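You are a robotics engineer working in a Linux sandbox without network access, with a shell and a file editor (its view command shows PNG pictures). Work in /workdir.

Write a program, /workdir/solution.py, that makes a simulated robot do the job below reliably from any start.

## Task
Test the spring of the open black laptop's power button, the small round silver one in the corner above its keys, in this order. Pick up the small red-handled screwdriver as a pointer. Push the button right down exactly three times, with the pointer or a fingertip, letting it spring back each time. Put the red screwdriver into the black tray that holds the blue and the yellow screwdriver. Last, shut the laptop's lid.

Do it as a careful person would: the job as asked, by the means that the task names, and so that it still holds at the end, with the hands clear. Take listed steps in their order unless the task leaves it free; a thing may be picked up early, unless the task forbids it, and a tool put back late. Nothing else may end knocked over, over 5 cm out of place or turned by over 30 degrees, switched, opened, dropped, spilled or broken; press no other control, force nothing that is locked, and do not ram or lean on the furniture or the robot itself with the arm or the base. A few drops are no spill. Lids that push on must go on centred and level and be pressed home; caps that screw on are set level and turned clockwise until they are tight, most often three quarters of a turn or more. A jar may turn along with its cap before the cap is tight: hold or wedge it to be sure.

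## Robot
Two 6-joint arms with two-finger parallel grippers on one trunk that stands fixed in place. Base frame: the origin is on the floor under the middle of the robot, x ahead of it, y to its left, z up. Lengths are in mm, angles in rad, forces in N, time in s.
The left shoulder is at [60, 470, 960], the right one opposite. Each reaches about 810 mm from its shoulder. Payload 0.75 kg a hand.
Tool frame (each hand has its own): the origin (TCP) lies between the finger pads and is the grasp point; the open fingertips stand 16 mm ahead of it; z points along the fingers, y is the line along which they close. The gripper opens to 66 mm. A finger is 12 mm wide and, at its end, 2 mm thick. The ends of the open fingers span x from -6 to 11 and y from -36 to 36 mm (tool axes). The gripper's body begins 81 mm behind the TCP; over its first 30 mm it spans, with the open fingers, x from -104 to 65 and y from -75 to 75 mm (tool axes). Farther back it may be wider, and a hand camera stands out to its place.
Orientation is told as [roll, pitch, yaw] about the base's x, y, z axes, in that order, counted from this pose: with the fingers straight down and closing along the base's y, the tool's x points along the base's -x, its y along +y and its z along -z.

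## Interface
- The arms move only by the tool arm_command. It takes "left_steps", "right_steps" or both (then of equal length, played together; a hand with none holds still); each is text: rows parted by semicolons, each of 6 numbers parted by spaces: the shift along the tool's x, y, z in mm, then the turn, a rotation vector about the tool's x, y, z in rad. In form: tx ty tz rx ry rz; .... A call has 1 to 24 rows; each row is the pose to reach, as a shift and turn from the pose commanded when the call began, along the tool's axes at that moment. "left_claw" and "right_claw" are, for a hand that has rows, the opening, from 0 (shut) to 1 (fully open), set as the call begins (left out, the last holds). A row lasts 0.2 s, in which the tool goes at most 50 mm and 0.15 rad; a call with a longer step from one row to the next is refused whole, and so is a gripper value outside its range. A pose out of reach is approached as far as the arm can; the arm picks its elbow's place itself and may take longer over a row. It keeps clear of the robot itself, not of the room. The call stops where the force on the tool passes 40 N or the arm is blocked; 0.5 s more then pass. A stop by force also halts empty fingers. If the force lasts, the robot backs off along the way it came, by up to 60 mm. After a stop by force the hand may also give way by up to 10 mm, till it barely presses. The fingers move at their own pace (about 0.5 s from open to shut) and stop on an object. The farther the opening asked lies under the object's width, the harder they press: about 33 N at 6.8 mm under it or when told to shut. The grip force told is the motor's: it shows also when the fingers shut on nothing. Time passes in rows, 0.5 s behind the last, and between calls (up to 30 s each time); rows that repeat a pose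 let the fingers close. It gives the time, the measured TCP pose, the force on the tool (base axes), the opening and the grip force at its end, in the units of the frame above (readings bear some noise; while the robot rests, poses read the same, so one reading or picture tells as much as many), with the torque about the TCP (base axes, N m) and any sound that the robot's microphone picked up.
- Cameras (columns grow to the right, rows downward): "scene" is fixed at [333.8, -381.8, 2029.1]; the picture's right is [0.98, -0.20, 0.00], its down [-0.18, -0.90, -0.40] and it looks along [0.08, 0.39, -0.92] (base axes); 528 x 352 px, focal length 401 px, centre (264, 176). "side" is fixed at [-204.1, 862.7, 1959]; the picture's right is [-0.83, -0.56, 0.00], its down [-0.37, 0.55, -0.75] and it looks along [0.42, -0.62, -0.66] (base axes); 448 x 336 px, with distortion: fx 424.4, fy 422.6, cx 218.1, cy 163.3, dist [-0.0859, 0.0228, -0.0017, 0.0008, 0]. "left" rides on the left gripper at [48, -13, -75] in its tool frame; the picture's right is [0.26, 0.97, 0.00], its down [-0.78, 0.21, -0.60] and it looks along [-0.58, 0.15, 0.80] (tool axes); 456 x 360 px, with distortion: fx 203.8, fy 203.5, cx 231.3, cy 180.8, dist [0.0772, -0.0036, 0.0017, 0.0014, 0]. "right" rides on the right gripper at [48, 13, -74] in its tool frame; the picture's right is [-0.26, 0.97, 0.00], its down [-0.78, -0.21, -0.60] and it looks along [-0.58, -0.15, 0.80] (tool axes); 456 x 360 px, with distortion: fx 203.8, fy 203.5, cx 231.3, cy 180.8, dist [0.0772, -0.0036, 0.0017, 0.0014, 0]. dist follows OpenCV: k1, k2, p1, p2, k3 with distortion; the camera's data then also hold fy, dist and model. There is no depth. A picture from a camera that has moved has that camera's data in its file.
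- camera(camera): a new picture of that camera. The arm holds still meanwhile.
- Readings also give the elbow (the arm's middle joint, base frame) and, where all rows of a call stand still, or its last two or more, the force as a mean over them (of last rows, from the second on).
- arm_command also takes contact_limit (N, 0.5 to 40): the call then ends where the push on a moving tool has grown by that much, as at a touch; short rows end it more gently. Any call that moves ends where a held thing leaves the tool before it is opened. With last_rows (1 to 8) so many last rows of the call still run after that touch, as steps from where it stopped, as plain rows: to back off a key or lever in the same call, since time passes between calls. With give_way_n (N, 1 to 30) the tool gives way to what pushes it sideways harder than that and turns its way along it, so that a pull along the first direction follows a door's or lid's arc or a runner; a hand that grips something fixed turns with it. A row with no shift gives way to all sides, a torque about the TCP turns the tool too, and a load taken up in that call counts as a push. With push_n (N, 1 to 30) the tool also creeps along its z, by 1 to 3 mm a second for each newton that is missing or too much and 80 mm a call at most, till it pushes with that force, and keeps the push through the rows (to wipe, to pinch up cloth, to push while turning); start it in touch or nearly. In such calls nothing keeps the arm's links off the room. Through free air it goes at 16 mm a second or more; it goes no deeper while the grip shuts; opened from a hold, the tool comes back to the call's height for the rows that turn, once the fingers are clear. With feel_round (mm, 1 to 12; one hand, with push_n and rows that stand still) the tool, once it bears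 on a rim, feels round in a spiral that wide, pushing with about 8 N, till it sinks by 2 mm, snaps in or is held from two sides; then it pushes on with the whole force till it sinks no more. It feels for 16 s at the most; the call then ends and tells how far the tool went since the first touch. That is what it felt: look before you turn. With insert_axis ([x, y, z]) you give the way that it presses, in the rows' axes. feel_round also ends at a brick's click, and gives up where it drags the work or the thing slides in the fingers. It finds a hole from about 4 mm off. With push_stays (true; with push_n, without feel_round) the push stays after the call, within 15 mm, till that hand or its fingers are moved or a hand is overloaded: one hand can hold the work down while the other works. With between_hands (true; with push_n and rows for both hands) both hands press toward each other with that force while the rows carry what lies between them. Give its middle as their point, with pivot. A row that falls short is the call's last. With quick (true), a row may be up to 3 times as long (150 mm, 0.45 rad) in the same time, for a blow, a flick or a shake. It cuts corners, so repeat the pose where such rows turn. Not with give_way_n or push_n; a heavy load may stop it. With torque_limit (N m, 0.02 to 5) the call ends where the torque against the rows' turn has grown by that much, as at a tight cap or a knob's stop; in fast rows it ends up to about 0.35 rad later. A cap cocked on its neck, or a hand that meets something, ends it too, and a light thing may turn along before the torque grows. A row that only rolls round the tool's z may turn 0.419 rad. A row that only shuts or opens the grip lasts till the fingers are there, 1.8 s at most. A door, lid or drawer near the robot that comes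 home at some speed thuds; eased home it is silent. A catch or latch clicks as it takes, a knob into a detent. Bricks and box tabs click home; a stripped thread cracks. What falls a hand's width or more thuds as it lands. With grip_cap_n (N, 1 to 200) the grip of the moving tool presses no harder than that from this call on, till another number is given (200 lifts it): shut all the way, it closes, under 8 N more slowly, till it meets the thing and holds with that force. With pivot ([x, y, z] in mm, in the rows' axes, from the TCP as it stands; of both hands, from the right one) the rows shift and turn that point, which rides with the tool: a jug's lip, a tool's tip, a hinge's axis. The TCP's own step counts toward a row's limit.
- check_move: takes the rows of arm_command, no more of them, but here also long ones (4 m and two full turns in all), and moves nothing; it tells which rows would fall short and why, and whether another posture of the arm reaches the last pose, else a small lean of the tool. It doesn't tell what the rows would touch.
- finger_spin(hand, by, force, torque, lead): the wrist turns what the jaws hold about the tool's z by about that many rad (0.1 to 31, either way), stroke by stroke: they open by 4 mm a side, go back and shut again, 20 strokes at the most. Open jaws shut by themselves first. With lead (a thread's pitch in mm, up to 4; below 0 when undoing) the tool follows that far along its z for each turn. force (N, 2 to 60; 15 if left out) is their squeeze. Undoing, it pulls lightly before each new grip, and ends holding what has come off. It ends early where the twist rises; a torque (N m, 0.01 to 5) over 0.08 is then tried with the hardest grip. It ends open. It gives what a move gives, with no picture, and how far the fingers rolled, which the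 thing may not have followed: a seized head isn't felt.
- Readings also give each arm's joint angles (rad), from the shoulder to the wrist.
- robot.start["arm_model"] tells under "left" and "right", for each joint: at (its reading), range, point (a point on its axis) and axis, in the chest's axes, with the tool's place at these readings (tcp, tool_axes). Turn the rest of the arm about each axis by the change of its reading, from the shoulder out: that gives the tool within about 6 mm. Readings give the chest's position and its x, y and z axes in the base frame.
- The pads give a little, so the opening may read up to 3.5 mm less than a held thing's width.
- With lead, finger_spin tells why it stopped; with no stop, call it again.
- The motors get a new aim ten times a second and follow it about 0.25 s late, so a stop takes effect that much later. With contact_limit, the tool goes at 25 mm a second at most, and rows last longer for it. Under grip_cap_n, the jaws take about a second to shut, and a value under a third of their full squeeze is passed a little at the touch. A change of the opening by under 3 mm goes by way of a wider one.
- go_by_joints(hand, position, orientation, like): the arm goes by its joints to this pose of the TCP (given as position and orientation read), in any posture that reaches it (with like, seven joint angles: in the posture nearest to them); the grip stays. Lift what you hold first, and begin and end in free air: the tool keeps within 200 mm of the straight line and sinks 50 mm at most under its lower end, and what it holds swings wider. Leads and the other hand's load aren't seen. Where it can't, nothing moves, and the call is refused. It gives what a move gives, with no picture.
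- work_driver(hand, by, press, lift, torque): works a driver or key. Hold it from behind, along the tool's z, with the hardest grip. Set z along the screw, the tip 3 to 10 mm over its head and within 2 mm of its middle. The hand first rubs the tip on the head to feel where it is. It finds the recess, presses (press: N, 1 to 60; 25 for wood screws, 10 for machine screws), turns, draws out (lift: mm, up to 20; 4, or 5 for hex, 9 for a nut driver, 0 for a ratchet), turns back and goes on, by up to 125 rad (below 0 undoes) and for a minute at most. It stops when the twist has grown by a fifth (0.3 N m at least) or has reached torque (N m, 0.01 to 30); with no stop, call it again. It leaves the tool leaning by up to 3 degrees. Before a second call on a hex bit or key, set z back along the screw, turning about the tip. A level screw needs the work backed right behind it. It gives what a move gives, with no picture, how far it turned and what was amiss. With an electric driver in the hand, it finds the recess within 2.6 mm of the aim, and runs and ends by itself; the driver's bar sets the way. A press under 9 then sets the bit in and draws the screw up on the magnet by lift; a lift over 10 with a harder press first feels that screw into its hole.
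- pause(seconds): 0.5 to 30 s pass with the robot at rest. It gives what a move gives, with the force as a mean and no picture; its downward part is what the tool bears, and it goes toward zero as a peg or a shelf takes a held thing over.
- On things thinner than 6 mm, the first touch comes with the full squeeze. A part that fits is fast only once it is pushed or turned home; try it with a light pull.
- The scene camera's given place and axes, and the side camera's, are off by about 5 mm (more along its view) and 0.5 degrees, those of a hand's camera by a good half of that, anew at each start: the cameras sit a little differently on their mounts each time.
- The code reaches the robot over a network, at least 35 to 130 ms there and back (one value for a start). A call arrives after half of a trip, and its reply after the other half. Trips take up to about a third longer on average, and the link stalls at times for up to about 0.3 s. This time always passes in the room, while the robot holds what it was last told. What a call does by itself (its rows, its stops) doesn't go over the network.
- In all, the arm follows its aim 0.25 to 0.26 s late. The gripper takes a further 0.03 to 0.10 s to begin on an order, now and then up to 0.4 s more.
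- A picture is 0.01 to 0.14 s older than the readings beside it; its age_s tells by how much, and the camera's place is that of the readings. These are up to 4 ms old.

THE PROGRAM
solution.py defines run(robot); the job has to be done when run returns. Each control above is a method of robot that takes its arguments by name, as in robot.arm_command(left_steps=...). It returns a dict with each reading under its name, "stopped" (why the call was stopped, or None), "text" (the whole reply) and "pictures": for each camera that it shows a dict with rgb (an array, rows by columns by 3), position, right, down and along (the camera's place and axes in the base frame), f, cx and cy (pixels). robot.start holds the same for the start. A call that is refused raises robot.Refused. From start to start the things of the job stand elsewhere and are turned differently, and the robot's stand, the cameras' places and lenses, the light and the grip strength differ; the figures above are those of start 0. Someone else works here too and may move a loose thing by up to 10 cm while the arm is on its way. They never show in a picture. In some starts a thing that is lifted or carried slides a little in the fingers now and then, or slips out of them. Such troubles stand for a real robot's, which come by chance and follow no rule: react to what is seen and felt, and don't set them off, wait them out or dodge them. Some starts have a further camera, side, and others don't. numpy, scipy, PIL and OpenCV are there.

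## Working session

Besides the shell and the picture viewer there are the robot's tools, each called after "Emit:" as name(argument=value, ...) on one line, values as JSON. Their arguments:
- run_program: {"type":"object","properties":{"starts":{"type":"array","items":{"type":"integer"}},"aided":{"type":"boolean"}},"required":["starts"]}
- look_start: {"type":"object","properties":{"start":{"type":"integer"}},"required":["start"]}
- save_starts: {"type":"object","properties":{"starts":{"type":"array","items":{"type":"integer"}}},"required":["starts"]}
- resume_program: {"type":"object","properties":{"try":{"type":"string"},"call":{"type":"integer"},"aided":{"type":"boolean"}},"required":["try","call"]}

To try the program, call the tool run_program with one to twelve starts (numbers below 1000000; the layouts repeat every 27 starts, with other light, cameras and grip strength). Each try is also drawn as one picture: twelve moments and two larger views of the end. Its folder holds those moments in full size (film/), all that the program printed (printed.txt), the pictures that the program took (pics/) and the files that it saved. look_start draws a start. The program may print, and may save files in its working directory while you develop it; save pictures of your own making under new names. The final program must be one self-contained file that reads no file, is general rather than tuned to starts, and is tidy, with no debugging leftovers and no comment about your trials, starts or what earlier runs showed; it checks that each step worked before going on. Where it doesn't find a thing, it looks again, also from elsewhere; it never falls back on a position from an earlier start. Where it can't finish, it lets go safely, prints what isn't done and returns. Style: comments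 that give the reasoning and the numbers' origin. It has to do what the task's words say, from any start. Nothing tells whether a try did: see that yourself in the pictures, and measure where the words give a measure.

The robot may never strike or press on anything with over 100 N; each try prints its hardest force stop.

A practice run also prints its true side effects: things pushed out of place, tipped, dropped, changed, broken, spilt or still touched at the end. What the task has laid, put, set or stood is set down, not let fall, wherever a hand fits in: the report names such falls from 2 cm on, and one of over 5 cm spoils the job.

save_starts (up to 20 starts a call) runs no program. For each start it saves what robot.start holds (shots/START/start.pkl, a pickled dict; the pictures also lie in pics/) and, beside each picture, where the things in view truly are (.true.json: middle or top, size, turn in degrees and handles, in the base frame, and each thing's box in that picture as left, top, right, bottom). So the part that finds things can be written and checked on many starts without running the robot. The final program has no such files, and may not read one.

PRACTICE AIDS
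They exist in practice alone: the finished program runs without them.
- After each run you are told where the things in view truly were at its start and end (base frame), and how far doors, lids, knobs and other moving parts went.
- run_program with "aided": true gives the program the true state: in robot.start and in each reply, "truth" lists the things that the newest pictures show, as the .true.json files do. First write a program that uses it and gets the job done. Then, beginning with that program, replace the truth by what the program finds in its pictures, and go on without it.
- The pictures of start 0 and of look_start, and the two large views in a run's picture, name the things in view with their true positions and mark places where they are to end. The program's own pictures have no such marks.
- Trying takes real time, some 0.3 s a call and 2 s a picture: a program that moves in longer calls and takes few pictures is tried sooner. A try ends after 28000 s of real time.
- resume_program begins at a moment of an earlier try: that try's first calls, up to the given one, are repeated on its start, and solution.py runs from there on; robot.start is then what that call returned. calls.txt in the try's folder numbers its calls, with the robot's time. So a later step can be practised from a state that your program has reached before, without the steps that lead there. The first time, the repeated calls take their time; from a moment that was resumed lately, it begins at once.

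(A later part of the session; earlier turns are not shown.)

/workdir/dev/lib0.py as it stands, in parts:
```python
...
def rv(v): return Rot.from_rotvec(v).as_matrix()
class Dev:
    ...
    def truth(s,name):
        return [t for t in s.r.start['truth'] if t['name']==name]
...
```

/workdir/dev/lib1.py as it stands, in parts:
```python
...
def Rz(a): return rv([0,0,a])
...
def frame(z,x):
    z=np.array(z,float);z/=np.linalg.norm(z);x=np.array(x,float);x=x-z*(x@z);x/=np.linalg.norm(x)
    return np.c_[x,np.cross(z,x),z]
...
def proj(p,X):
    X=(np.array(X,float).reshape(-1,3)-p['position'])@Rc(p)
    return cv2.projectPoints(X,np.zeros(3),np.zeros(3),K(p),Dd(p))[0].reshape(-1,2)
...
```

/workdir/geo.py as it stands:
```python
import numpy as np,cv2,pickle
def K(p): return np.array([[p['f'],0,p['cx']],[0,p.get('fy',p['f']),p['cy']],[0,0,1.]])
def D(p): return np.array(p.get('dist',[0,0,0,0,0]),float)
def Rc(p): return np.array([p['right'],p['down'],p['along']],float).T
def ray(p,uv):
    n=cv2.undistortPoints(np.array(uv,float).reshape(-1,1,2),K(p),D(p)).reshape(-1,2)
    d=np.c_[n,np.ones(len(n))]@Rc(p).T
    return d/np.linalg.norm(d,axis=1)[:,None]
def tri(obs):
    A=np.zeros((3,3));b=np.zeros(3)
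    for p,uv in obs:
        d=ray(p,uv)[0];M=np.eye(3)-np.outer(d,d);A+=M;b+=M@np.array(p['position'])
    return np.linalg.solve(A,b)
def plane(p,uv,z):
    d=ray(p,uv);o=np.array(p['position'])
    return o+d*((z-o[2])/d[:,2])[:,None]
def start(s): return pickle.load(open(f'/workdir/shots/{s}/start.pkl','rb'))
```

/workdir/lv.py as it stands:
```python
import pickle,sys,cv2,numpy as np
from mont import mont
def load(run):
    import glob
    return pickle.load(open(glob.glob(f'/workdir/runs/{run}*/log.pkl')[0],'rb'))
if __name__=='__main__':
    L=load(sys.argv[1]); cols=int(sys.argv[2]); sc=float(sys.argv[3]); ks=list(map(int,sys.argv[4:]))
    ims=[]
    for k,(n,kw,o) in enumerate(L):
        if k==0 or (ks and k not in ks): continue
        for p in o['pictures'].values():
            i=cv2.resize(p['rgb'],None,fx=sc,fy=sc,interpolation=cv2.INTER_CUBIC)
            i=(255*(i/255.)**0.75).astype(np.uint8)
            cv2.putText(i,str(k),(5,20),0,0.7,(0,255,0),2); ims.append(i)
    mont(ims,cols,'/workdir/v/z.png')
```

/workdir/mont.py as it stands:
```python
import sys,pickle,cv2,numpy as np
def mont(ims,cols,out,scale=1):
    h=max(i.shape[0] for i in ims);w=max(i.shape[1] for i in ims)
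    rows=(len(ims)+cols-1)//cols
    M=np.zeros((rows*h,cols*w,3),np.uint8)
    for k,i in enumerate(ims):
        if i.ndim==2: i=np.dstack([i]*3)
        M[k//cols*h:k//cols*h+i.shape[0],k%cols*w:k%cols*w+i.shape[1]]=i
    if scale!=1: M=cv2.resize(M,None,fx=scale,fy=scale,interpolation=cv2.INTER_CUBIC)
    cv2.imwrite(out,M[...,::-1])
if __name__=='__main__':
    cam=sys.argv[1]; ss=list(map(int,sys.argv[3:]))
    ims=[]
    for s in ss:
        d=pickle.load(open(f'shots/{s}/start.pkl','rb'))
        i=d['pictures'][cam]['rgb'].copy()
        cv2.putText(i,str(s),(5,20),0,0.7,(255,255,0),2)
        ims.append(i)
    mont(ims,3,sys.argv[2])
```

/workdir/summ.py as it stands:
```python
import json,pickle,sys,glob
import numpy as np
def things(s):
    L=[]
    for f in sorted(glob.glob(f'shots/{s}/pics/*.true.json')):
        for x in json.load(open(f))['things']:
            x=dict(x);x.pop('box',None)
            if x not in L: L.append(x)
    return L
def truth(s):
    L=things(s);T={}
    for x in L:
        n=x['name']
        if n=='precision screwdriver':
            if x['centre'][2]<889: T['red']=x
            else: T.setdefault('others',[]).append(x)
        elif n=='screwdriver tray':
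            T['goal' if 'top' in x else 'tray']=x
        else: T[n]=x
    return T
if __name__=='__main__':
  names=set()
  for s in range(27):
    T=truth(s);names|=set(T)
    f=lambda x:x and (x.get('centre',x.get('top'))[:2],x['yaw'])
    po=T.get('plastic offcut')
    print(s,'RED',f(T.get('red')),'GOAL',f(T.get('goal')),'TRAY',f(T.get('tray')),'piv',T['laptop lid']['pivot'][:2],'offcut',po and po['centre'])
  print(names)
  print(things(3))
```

View /workdir/v/z.png

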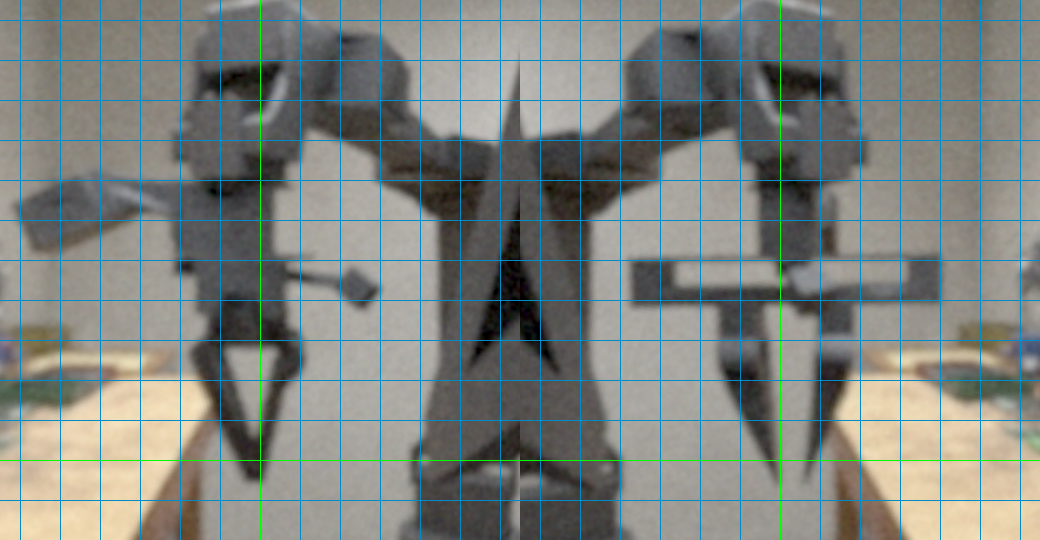

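View /workdir/v/z2.png

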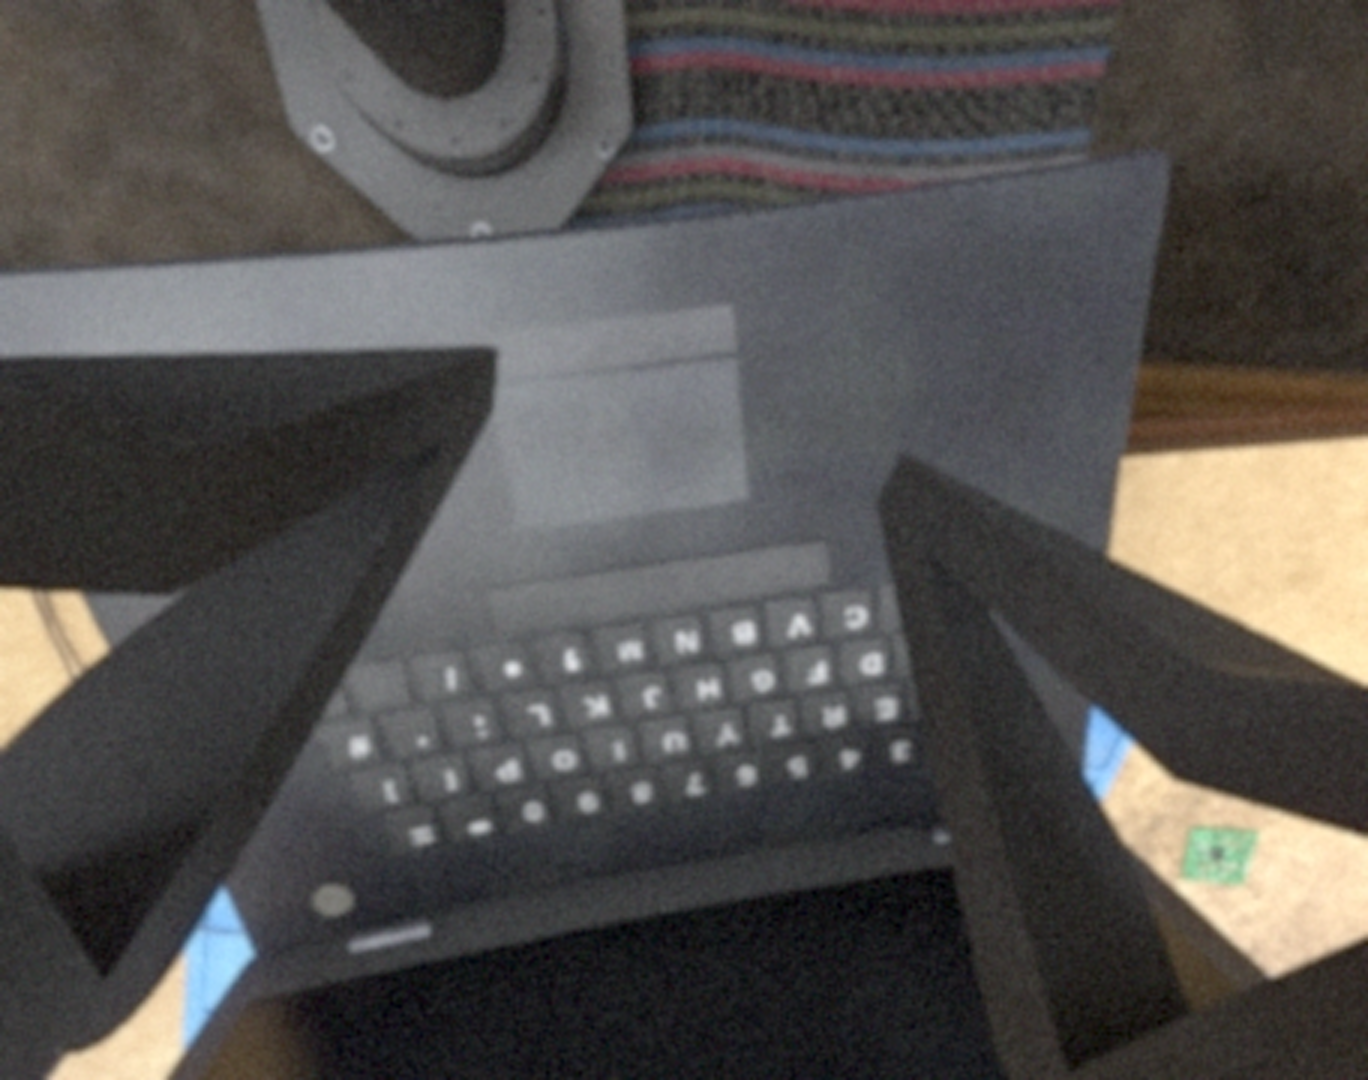

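```bash
cd /workdir; cat > t2.py <<'E'
exec(open('dev/lib0.py').read());exec(open('dev/lib1.py').read())
from lv import load
from mont import mont
from scipy.optimize import least_squares
np.set_printoptions(precision=2,suppress=True)
p=load('008_start14')[6][2]['pictures']['left']
rows=[[(422,834),(479,826),(534,813),(588,803),(641,793),(693,784),(746,776),(797,767),(850,759),(902,751)],
[(391,791),(449,780),(508,771),(564,760),(619,750),(675,742),(728,735),(781,726),(835,717),(888,708)],
[(358,745),(422,739),(483,727),(539,716),(596,707),(651,697),(708,689),(763,681),(818,672),(873,663)],
[None,None,(452,679),(513,669),(572,660),(630,651),(686,641),(744,633),(799,625),(855,616)]]
B=np.array([529.7,76.7,905]);A=Rz(np.radians(3.6))
def model(g):
    X=[];U=[]
    for r,row in enumerate(rows):
        for k,u in enumerate(row):
            if u: X.append([g[0]-r*g[1],g[2]+k*g[3]-g[4:8][r]*(r>0),1.2]);U.append(u)
    X+=[[0,0,2],[-200.5,277,0]];U+=[(332,900),(1170,151)]
    return np.array(X),(np.array(U)+.5)/3-.5
def res(x):
    X,U=model(x[6:]);X=B+X@A.T
    c=np.array([370,200,1000.]);X=c+(X-c)@rv(x[:3]).T+x[3:6]
    return np.r_[(proj(p,X)-U).ravel(),x[10]*.01,x[3:6]*0.02]
r=least_squares(res,np.r_[np.zeros(6),-25,17,25,17,0,5,10,15]);print(r.x,np.degrees(r.x[:3]),np.std(r.fun))
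x=r.x
u,v=np.meshgrid(np.arange(30,-130,-.25),np.arange(290,-45,-.25),indexing='ij')
X=B+np.stack([u,v,0*u+1],-1).reshape(-1,3)@A.T;c=np.array([370,200,1000.]);X=c+(X-c)@rv(x[:3]).T+x[3:6]
uv=proj(p,X).reshape(*u.shape,2).astype(np.float32)
i=cv2.remap(p['rgb'],uv[...,0],uv[...,1],cv2.INTER_CUBIC);i=(255*(i/255.)**0.6).astype(np.uint8)
# scene mean
acc=[];ref=None
from summ import truth
from geo import start
for s in range(40):
    piv=truth(s)['laptop lid']['pivot'];Bs=np.array([piv[0]-10.3,piv[1]-123.3,905]);ps=start(s)['pictures']['scene']
    uu,vv=np.meshgrid(np.arange(50,-230,-1.),np.arange(310,-65,-1.),indexing='ij')
    uv=proj(ps,Bs+np.stack([uu,vv,0*uu],-1).reshape(-1,3)@A.T).reshape(*uu.shape,2).astype(np.float32)
    g=cv2.remap(ps['rgb'],uv[...,0],uv[...,1],cv2.INTER_CUBIC).astype(np.float32)
    gg=g.mean(2);gg=gg-cv2.GaussianBlur(gg,(0,0),5)
    if ref is None: ref=gg[60:150,50:310]
    m=cv2.matchTemplate(gg,ref,cv2.TM_CCOEFF_NORMED);_,mx,_,loc=cv2.minMaxLoc(m)
    if mx>.4: acc.append((g,loc))
mean=np.mean([l for g,l in acc],0);print(len(acc),mean,np.std([l for g,l in acc],0))
M=np.median([cv2.warpAffine(g,np.float32([[1,0,mean[0]-l[0]],[0,1,mean[1]-l[1]]]),g.shape[1::-1]) for g,l in acc],0)
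M=cv2.resize(M[20:180,20:355],None,fx=4,fy=4,interpolation=cv2.INTER_CUBIC);M=(255*(M.clip(0,255)/255.)**0.6).astype(np.uint8)
for im in (i,M):
    for X in model(x[6:])[0]: cv2.circle(im,(int((290-X[1])*4),int((30-X[0])*4)),3,(255,0,0),-1)
mont([i,M],1,'v/z.png')
E
python3 t2.py
```

```text
[ -0.02   0.    -0.    -1.37  -1.75  -0.32 -19.36  19.21  33.86  19.18
   0.     4.9    9.81  14.81] [-1.1   0.11 -0.14] 0.28358142357776855
40 [53.3  51.92] [6.3  7.86]
```

View /workdir/v/z.png

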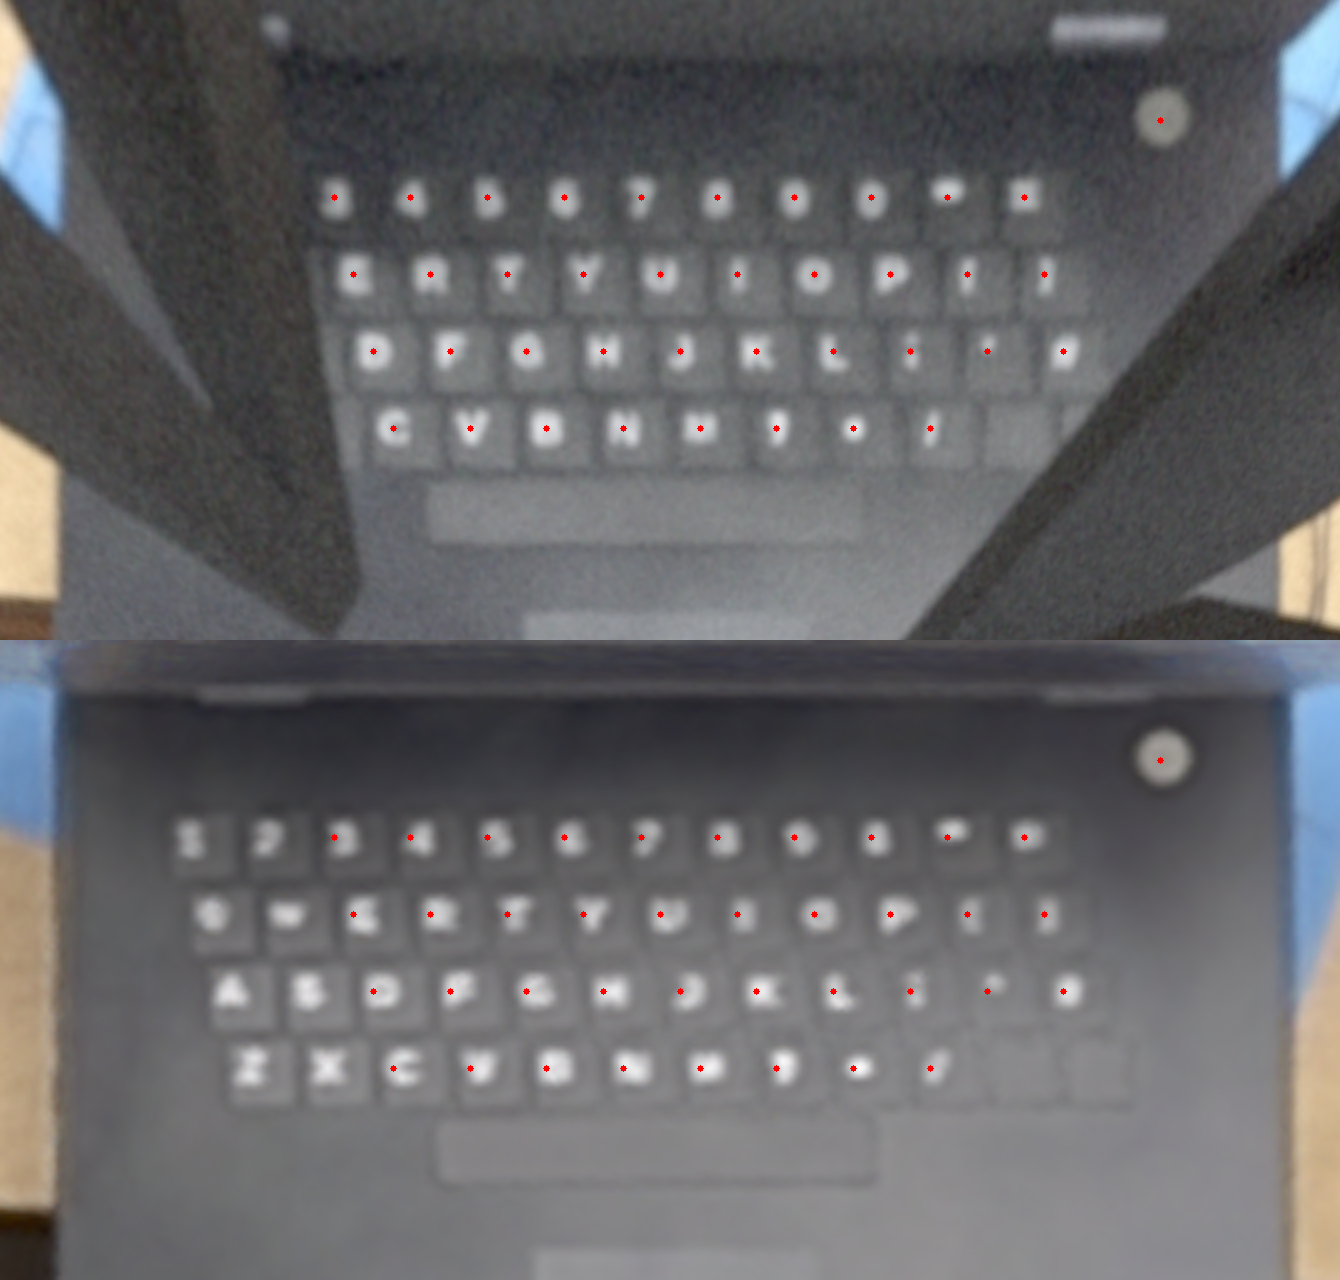

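```bash
cd /workdir; cat > t3.py <<'E'
exec(open('dev/lib0.py').read());exec(open('dev/lib1.py').read())
from lv import load
from mont import mont
L=load('005')
a=np.radians(-123);e=np.array([-np.sin(a),np.cos(a),0]);c=np.array([460,-433,886.5]);n=np.cross([0,0,1],e)
ims=[]
for k in (3,5,7,11):
    p=L[k][2]['pictures']['right']
    t,s=np.meshgrid(np.arange(-18,18,1/7),np.arange(-15,175,1/7),indexing='ij')
    X=c+(77-s[...,None])*e+t[...,None]*n
    uv=proj(p,X).reshape(*s.shape,2).astype(np.float32)
    i=cv2.remap(p['rgb'],uv[...,0],uv[...,1],cv2.INTER_CUBIC);i=(255*(i/255.)**0.7).astype(np.uint8)
    for m in range(-10,175,10): cv2.line(i,((m+15)*7,0),((m+15)*7,25 if m%50 else 50),(0,0,255),1)
    ims.append(i)
mont(ims,1,'v/z.png')
E
python3 t3.py
```

```text
(no output)
```

View /workdir/v/z.png

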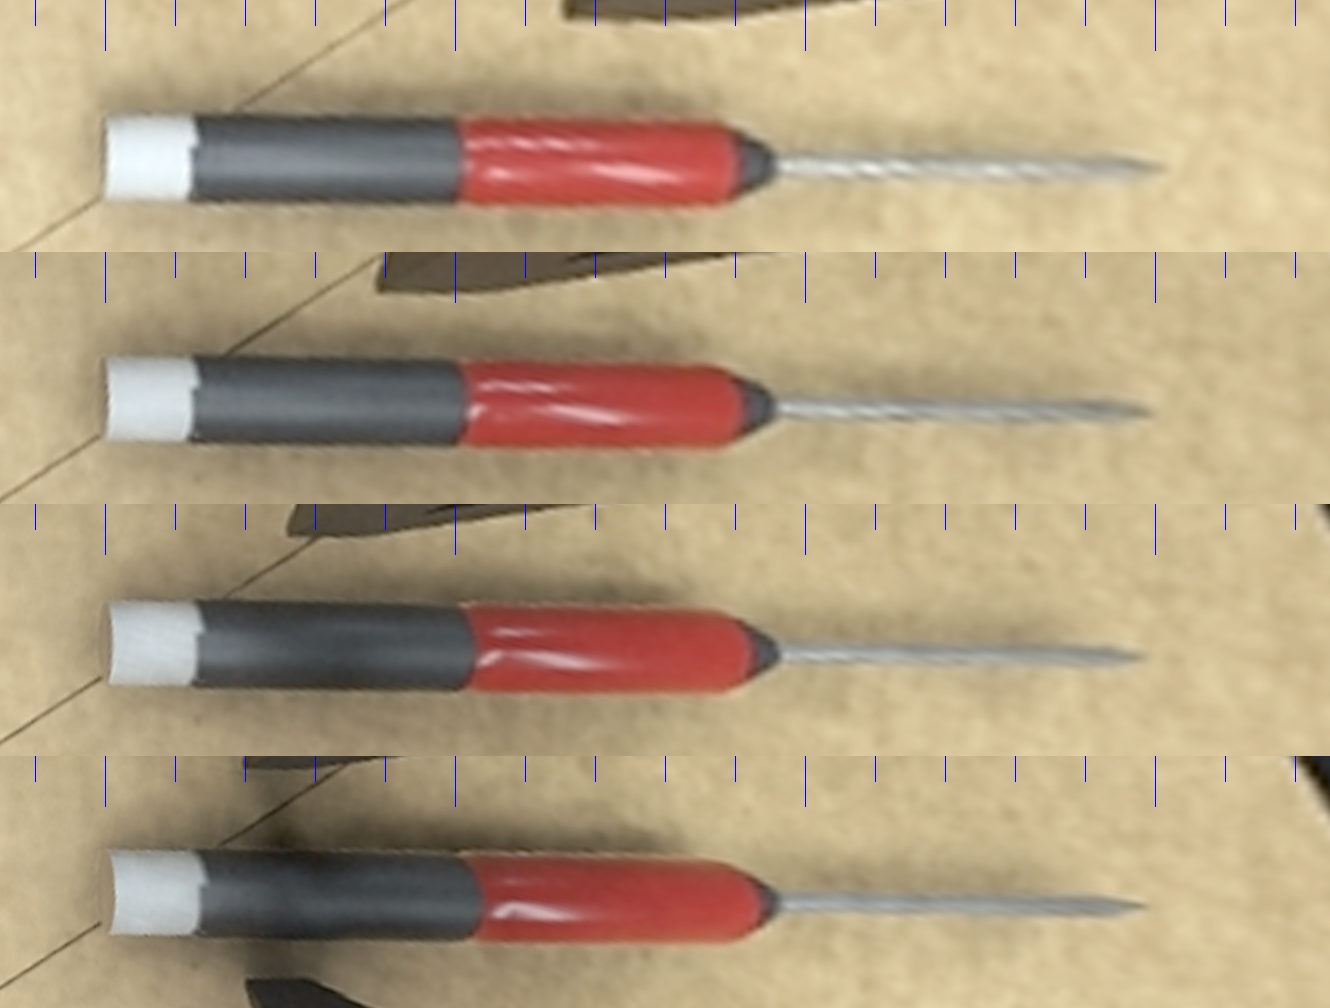

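```bash
cd /workdir; mkdir -p src; cat > src/a_head.py <<'E'
"""Test a laptop's power button with a screwdriver, stow the screwdriver, shut the lid."""

import itertools

import cv2
import numpy as np
from scipy.spatial.transform import Rotation

# ----------------------------------------------------------------------------
# Sizes of the things (mm), measured on the things themselves
# ----------------------------------------------------------------------------
BENCH_Z = 880.0

# Screwdriver frame: origin in the middle of the cap's end face, x toward the tip.
DRIVER_LENGTH = 154.0
DRIVER_RADIUS = 6.3
CAP_END, BAND_START, BAND_END, NOSE_END = 12.5, 50.0, 89.0, 97.0

# Tray frame: origin on the bench under its middle, x along its length.
TRAY_HALF = np.array([93.0, 58.0])
TRAY_WALL, TRAY_FLOOR, TRAY_HEIGHT = 6.0, 4.0, 39.0

# Laptop frame: origin on the deck under the button's middle, x toward the lid, y along
# the hinge to the left.
DECK_Z = 905.0
DECK_X, DECK_Y = (-200.0, 24.0), (-31.0, 276.0)
BUTTON_RADIUS, BUTTON_TOP = 7.0, 2.0
KEY_PITCH = 19.05
HINGE = np.array([18.4, 0.0, 5.0])
LID_LENGTH, LID_FRONT, LID_BACK = 220.0, -2.0, 6.0
LID_OPEN = np.radians(85.3)

UP = np.array([0.0, 0.0, 1.0])


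class Trouble(Exception):
    """A step cannot be finished."""


class Dropped(Exception):
    """The screwdriver has left the fingers."""


# ----------------------------------------------------------------------------
# Poses are 4 x 4 matrices
# ----------------------------------------------------------------------------
def turn(x=0.0, y=0.0, z=0.0):
    """The rotation matrix of a rotation vector."""
    return Rotation.from_rotvec([x, y, z]).as_matrix()


def pose(place=(0.0, 0.0, 0.0), axes=None):
    result = np.eye(4)
    result[:3, 3] = place
    if axes is not None:
        result[:3, :3] = axes
    return result


def apply(frame, points):
    return np.asarray(points, float) @ frame[:3, :3].T + frame[:3, 3]


def shifted(frame, shift):
    return pose(frame[:3, 3] + shift, frame[:3, :3])


def heading(frame):
    return np.arctan2(frame[1, 0], frame[0, 0])


def flat(x, y, z, yaw):
    return pose((x, y, z), turn(z=yaw))


def angle_between(a, b):
    return Rotation.from_matrix(a[:3, :3].T @ b[:3, :3]).magnitude()


def wrap(angle):
    return (angle + np.pi) % (2 * np.pi) - np.pi


def unit(vector):
    return np.asarray(vector, float) / np.linalg.norm(vector, axis=-1, keepdims=True)


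inverse = np.linalg.inv

E
cat > src/b_arm.py <<'E'

# ----------------------------------------------------------------------------
# The arms
# ----------------------------------------------------------------------------
FINGERS_DOWN = np.diag([-1.0, 1.0, -1.0])
FINGERTIP = 16.0
FULL_GAP = 66.0

# Links as robot.start["arm_model"] gives them. Joints: waist, shoulder, elbow, forearm
# roll, wrist pitch, hand roll.
UPPER_ARM = np.array([60.0, 0.0, 300.0])
FOREARM, HAND = 300.0, 199.7
WRIST_TO_TOOL = turn(y=-np.pi / 2) @ FINGERS_DOWN
# Shoulder to wrist is 606 mm at full stretch; near that the force readings blow up.
REACH = 583.0
# The joints' ranges less a margin; the wrist pitch also keeps off its singularity at 0.
JOINT_LOW = np.array([-2.9, -1.7, 0.1, -2.8, 0.28, -2.98])
JOINT_HIGH = np.array([2.9, 1.17, 3.0, 2.8, 2.1, 2.98])
# Friction: how far a joint's aim must lead it to move it down or up its range (rad),
# measured by stepping each joint to and fro. The shoulder's 0.038 is 2 cm at the tool.
LEAD_FALLING = np.array([-0.003, -0.038, -0.001, 0.001, -0.006, -0.006])
LEAD_RISING = np.array([0.002, 0.000, 0.014, 0.009, 0.004, 0.004])


class Arm:
    """One arm, steered joint by joint so that each joint's friction is allowed for."""

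    def __init__(self, link, side):
        self.link, self.side = link, side
        model = link.reading["arm_model"][side]
        self.shoulder = np.add(link.reading["chest position"], model["point"][1])
        # The left arm counts its three roll joints the other way round.
        mirror = np.sign(model["axis"][0][2])
        self.signs = np.array([mirror, 1, 1, mirror, 1, mirror])
        self.aim = self.joints
        self.bias = np.zeros(6)
        self.holding = False

    @property
    def tool(self):
        reading = self.link.reading
        axes = Rotation.from_euler("xyz", reading[self.side + "_orientation"]).as_matrix()
        return pose(reading[self.side + "_position"], axes @ FINGERS_DOWN)

    @property
    def joints(self):
        return np.delete(self.link.reading[self.side + "_joint angles"], 2) * self.signs

    @property
    def gap(self):
        return self.link.reading[self.side + "_finger_gap"]

    def forward(self, q):
        axes = turn(z=q[0]) @ turn(y=q[1])
        elbow = self.shoulder + axes @ UPPER_ARM
        axes = axes @ turn(y=q[2] - np.pi / 2)
        wrist = elbow + FOREARM * axes[:, 0]
        axes = axes @ turn(x=q[3]) @ turn(y=q[4]) @ turn(x=q[5]) @ WRIST_TO_TOOL
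        return pose(wrist + HAND * axes[:, 2], axes)

    def stretch(self, tool):
        return np.linalg.norm(tool[:3, 3] - HAND * tool[:3, 2] - self.shoulder)

    def solve(self, tool, near=None):
        """Joint angles for a tool pose, elbow up; a pose too far off is drawn in."""
        wrist = tool[:3, 3] - HAND * tool[:3, 2] - self.shoulder
        span = min(np.linalg.norm(wrist), REACH + 12)
        upper = np.linalg.norm(UPPER_ARM)
        rise = np.arctan2(wrist[2], np.hypot(wrist[0], wrist[1]))
        at_shoulder = np.arccos((upper**2 + span**2 - FOREARM**2) / (2 * upper * span))
        at_wrist = np.arccos((FOREARM**2 + span**2 - upper**2) / (2 * FOREARM * span))
        waist, dip = np.arctan2(wrist[1], wrist[0]), at_wrist - rise
        shoulder = np.arctan2(UPPER_ARM[2], UPPER_ARM[0]) - rise - at_shoulder
        rest = (turn(z=waist) @ turn(y=dip)).T @ tool[:3, :3] @ WRIST_TO_TOOL.T
        q = np.array([waist, shoulder, dip + np.pi / 2 - shoulder,
                      np.arctan2(rest[1, 0], -rest[2, 0]),
                      np.arccos(np.clip(rest[0, 0], -1, 1)),
                      np.arctan2(rest[0, 1], rest[0, 2])])
        return q if near is None else near + wrap(q - near)

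    def reaches(self, tool):
        if self.stretch(tool) > REACH:
            return False
        q = self.solve(tool)
        return bool(np.all(q > JOINT_LOW) and np.all(q < JOINT_HIGH))

    def line(self, start, goal, count):
        """Joint angles that take the tool straight to the goal, setting off and ending gently.

        The tool turns as the joints would turn it, so the hand's roll unwinds the way
        that its range allows.
        """
        end = self.solve(goal)
        if np.abs(wrap(end - start)).max() < 0.3:
            end = start + wrap(end - start)
        origin = self.forward(start)[:3, 3]
        path = []
        for share in 0.5 - 0.5 * np.cos(np.linspace(0, np.pi, count + 1)[1:]):
            between = start + share * (end - start)
            place = origin + share * (goal[:3, 3] - origin)
            path.append(self.solve(pose(place, self.forward(between)[:3, :3]), between))
        return path

    def move(self, goal, step=20.0, gap=None, touching=False):
        """Go straight to a tool pose at about `step` mm a row."""
        for _ in range(3):
            start = self.joints
            distance = np.linalg.norm(goal[:3, 3] - self.tool[:3, 3])
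            swing = np.abs(self.solve(goal) - start).max()
            count = int(max(distance / step, min(swing, 6.0) / 0.1)) + 2
            if self.follow(self.line(start, goal, count), gap, touching) or touching:
                return
        raise Trouble(f"the {self.side} arm is held up on its way")

    def follow(self, path, gap=None, touching=False):
        """Lead the joints along a path. False if the robot stopped on the way."""
        start = previous = self.joints
        lead, aims = self.aim - start, []
        for q in path:
            # The lead changes sides within a few mrad of a reversal; a joint that is to
            # stay put keeps the lead it has.
            lead = np.clip(lead + 10 * (q - previous),
                           LEAD_FALLING + self.bias, LEAD_RISING + self.bias)
            aims.append(q + lead)
            previous = q
        arrived = self.send(aims, gap)
        if arrived and not touching:
            # What is left over after a free move is sag, which the next move makes up for.
            moved = np.abs(path[-1] - start) > 0.004
            self.bias = np.clip(self.bias + 0.4 * moved * (path[-1] - self.joints), -0.03, 0.03)
        return arrived

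    def send(self, aims, gap=None):
        """Give the motors these aims, cut into rows and calls that the robot accepts."""
        rows, previous = [], self.aim
        for q in aims:
            a, b = self.forward(previous), self.forward(q)
            parts = int(max(np.linalg.norm(b[:3, 3] - a[:3, 3]) / 40, angle_between(a, b) / 0.11)) + 1
            rows += [previous + (q - previous) * k / parts for k in range(1, parts + 1)]
            previous = q
        rows.append(previous)
        for first in range(0, len(rows), 20):
            batch = rows[first:first + 20]
            origin = inverse(self.forward(self.aim))
            steps = [origin @ self.forward(q) for q in batch]
            steps = [np.r_[s[:3, 3], Rotation.from_matrix(s[:3, :3]).as_rotvec()] for s in steps]
            order = {self.side + "_steps": "; ".join(" ".join(f"{v:.5f}" for v in s) for s in steps)}
            if gap is not None and first == 0:
                order[self.side + "_claw"] = gap / FULL_GAP
            reply = self.link.call("arm_command", **order)
            cut_short = bool(reply["stopped"]) or "out of reach" in reply["text"]
            # After a stop the robot takes up the pose that it has got to as its command.
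            self.aim = self.joints if cut_short else batch[-1]
            self.check_grip()
            if cut_short:
                return False
        return True

    def check_grip(self):
        # The handle reads 12 mm; on the shaft or on nothing the fingers shut further.
        if self.holding and self.gap < 8:
            self.holding = False
            raise Dropped

    def set_gap(self, gap):
        self.send([self.aim] * 3, gap)

    def raise_by_shoulder(self, height, step=3.0):
        """Move up (or down, below 0) by the shoulder alone, counted from the present aim.

        The bench is about level with the shoulder, so this stroke is all but vertical, and
        it is soft: some 0.5 N for each mm that the aim lies beyond what the tool touches.
        """
        lever = np.linalg.norm((self.tool[:3, 3] - self.shoulder)[:2])
        count = int(abs(height) / step) + 1
        change = np.array([0, -height / lever, 0, 0, 0, 0])
        return self.send([self.aim + change * k / count for k in range(1, count + 1)])

    def held_up(self):
        """How far (mm) the tool stays above where a free downward move would have left it."""
        lever = np.linalg.norm((self.tool[:3, 3] - self.shoulder)[:2])
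        free = self.forward(self.aim - self.bias - (LEAD_FALLING + LEAD_RISING) / 2)
        return self.tool[2, 3] - free[2, 3] - lever * (LEAD_RISING[1] - LEAD_FALLING[1]) / 2


class Link:
    """The robot, its latest readings and the clicks that it has heard."""

    def __init__(self, robot):
        self.robot, self.reading = robot, dict(robot.start)
        self.clicks = 0

    def call(self, control, **order):
        reply = getattr(self.robot, control)(**order)
        self.reading.update(reply)
        for line in reply["text"].splitlines():
            if line.startswith("heard"):
                self.clicks += line.count("click")
        return reply

E
cat > src/c_room.py <<'E'

# ----------------------------------------------------------------------------
# Clearance between the hand and the things on the bench
# ----------------------------------------------------------------------------
def hand_outline(gap):
    """Points on the hand's outline in the tool frame, taken from pictures of it."""
    points = []
    # Each finger widens from its tip to 27 mm either way and 27 mm thick.
    for share in np.linspace(0, 1, 6):
        depth, width, thick = FINGERTIP - 64 * share, 6 + 21 * share, 2 + 25 * share
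        points += [(x * width, y * (gap / 2 + thick), depth) for x in (-1, 0, 1) for y in (-1, 1)]
    # The fingers' rail, the hand camera, the bracket opposite it, and the wrist.
    points += itertools.product((-27, 22), np.linspace(-77, 77, 7), (-76, -100))
    points += itertools.product((45, 65), (-24, 0, 24), (-70, -92))
    points += itertools.product((-60, -90, -116), (-24, 24), (-97, -135))
    points += itertools.product((-38, 38), (-38, 38), (-140, -180, -225))
    return np.array(points, float)


def driver_outline(first=0.0):
    """Points along the screwdriver's axis in its own frame."""
    return np.outer(np.linspace(first, DRIVER_LENGTH, 10), (1, 0, 0))


def box_distance(points, frame, low, high):
    local = apply(inverse(frame), points)
    beyond = np.maximum(np.subtract(low, local), local - np.asarray(high))
    return (np.linalg.norm(np.maximum(beyond, 0), axis=1) + np.minimum(beyond.max(axis=1), 0)).min()


def lid_frame(laptop, angle):
    """Origin on the hinge, -x out along the lid, z out of the lid's back."""
    return laptop @ pose(HINGE, turn(y=angle))


def laptop_distance(points, laptop, lid_angle=LID_OPEN):
    base = box_distance(points, laptop, (DECK_X[0], DECK_Y[0], -25), (DECK_X[1], DECK_Y[1], 0))
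    lid = box_distance(points, lid_frame(laptop, lid_angle),
                       (-LID_LENGTH, DECK_Y[0], LID_FRONT), (0, DECK_Y[1], LID_BACK))
    return min(base, lid)


def tray_distance(points, tray):
    """Distance to the tray's walls, taken 5 mm higher for scraps that lie on the rim."""
    (x, y), top = TRAY_HALF, TRAY_HEIGHT + 5
    walls = [((-x, -y, 0), (x, -y + TRAY_WALL, top)), ((-x, y - TRAY_WALL, 0), (x, y, top)),
             ((-x, -y, 0), (-x + TRAY_WALL, y, top)), ((x - TRAY_WALL, -y, 0), (x, y, top))]
    return min(box_distance(points, tray, low, high) for low, high in walls)


def grip_frame(station, pitch=0.0, roll=0.0, skew=0.0):
    """The tool's pose in the frame of a lying screwdriver, for a grip `station` mm from the cap.

    The cap is on the hand camera's side, and the fingertips reach down to the bench.
    """
    axes = turn(x=roll) @ turn(y=pitch) @ turn(z=skew) @ FINGERS_DOWN
    return pose((station, 0, 0), axes) @ pose((0, 0, DRIVER_RADIUS - FINGERTIP))


def cap_lowest(driver):
    """The lowest point of the cap's rim: what touches the button."""
    axis = driver[:3, 0]
    return driver[:3, 3] - (DRIVER_RADIUS - 0.5) * unit(UP - axis * axis[2])


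def pointer_axes(laptop, azimuth, dip, roll):
    """Tool axes for fingers that point `dip` below level, cap side down, rolled about themselves."""
    return laptop[:3, :3] @ turn(z=azimuth) @ turn(y=dip - np.pi / 2) @ FINGERS_DOWN @ turn(z=roll)


def pointing(axes, held, target):
    """The tool pose with these axes that puts the cap of the held screwdriver on the target."""
    return pose(target - cap_lowest(pose(axes=axes) @ held), axes)

E
cat > t4.py <<'E'
exec(''.join(open(f'src/{f}.py').read() for f in('a_head','b_arm','c_room')))
from geo import start
from summ import truth
np.set_printoptions(precision=2,suppress=True,linewidth=200)
class Rb: start=start(0)
arm=Arm(Link(Rb),'right')
held=inverse(grip_frame(27))
H=hand_outline(12)
seen=set()
for s in range(27):
    T=truth(s);piv=T['laptop lid']['pivot']
    if tuple(piv) in seen: continue
    seen.add(tuple(piv))
    lap=flat(piv[0]-10.6,piv[1]-123.7,905,np.radians(3.6));g=T['goal']
    tray=flat(*g['top'][:2],880,np.radians(g['yaw']-3.4+90))
    res=[]
    for az,dip,roll in itertools.product(range(40,100,5),range(25,60,5),range(-70,71,10)):
        ax=pointer_axes(lap,*np.radians([az,dip,roll]))
        t=pointing(ax,held,apply(lap,[0,0,2]));far=shifted(t,-60*ax[:,2]+12*UP)
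        if not(arm.reaches(shifted(t,12*UP)) and arm.reaches(shifted(t,-15*UP)) and arm.reaches(far)): continue
        P=apply(t,H);d=t@held
        c=min(laptop_distance(P,lap),tray_distance(P,tray),laptop_distance(apply(d,driver_outline(25)),lap)-5)
        lean=np.degrees(np.arccos(d[2,0]))
        res.append((min(c,11)*2-lean*.5+dip*.3,az,dip,roll,c,lean,arm.stretch(t),*arm.solve(t)[3:]))
    res.sort(reverse=True);print(s,piv,len(res));print(np.array(res[:2]))
E
python3 t4.py
```

```text
0 [540.0, 200.0, 910.0] 255
[[  6.15  60.    25.   -40.    10.83  46.03 543.95   1.23   0.3   -2.05]
 [  5.54  60.    25.   -30.     8.59  38.29 545.6    1.21   0.3   -1.85]]
1 [490.0, 50.0, 910.0] 1025
[[  3.    55.    30.   -30.     7.35  41.41 416.58   1.85   0.32  -2.57]
 [  2.84  60.    30.   -20.     5.8   35.53 423.66   1.68   0.42  -2.29]]
2 [490.0, 100.0, 910.0] 1014
[[  5.54  60.    25.   -30.     8.59  38.29 441.32   1.98   0.39  -2.7 ]
 [  3.92  60.    30.   -30.     7.81  41.41 452.77   1.6    0.33  -2.33]]
4 [540.0, 100.0, 910.0] 933
[[  3.    55.    30.   -30.     7.35  41.41 485.89   1.38   0.29  -2.07]
 [  2.84  60.    30.   -20.     5.8   35.53 492.63   1.33   0.41  -1.9 ]]
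6 [490.0, 150.0, 910.0] 947
[[  1.25  60.    35.   -30.     6.58  44.81 500.13   0.88   0.32  -1.55]
 [ -0.9   60.    35.   -20.     4.22  39.67 501.7    0.87   0.33  -1.37]]
7 [440.0, 50.0, 910.0] 947
[[  2.84  60.    30.   -20.     5.8   35.53 385.08   1.92   0.37  -2.5 ]
 [  1.25  60.    35.   -30.     6.58  44.81 396.73   1.55   0.31  -2.3 ]]
8 [540.0, 50.0, 910.0] 1066
[[  6.15  60.    25.   -40.    10.83  46.03 449.15   1.78   0.5   -2.76]
 [  5.7   55.    25.   -40.    10.61  46.03 442.85   1.94   0.41  -2.86]]
12 [440.0, 100.0, 910.0] 956
[[  3.9   60.    25.   -20.     6.1   31.61 406.52   2.24   0.37  -2.76]
 [  2.91  65.    25.   -20.     5.61  31.61 411.92   2.02   0.45  -2.61]]
19 [440.0, 0.0, 910.0] 973
[[  3.    55.    30.   -30.     7.35  41.41 347.83   2.1    0.38  -2.85]
 [  2.84  60.    30.   -20.     5.8   35.53 355.39   1.89   0.46  -2.54]]
```

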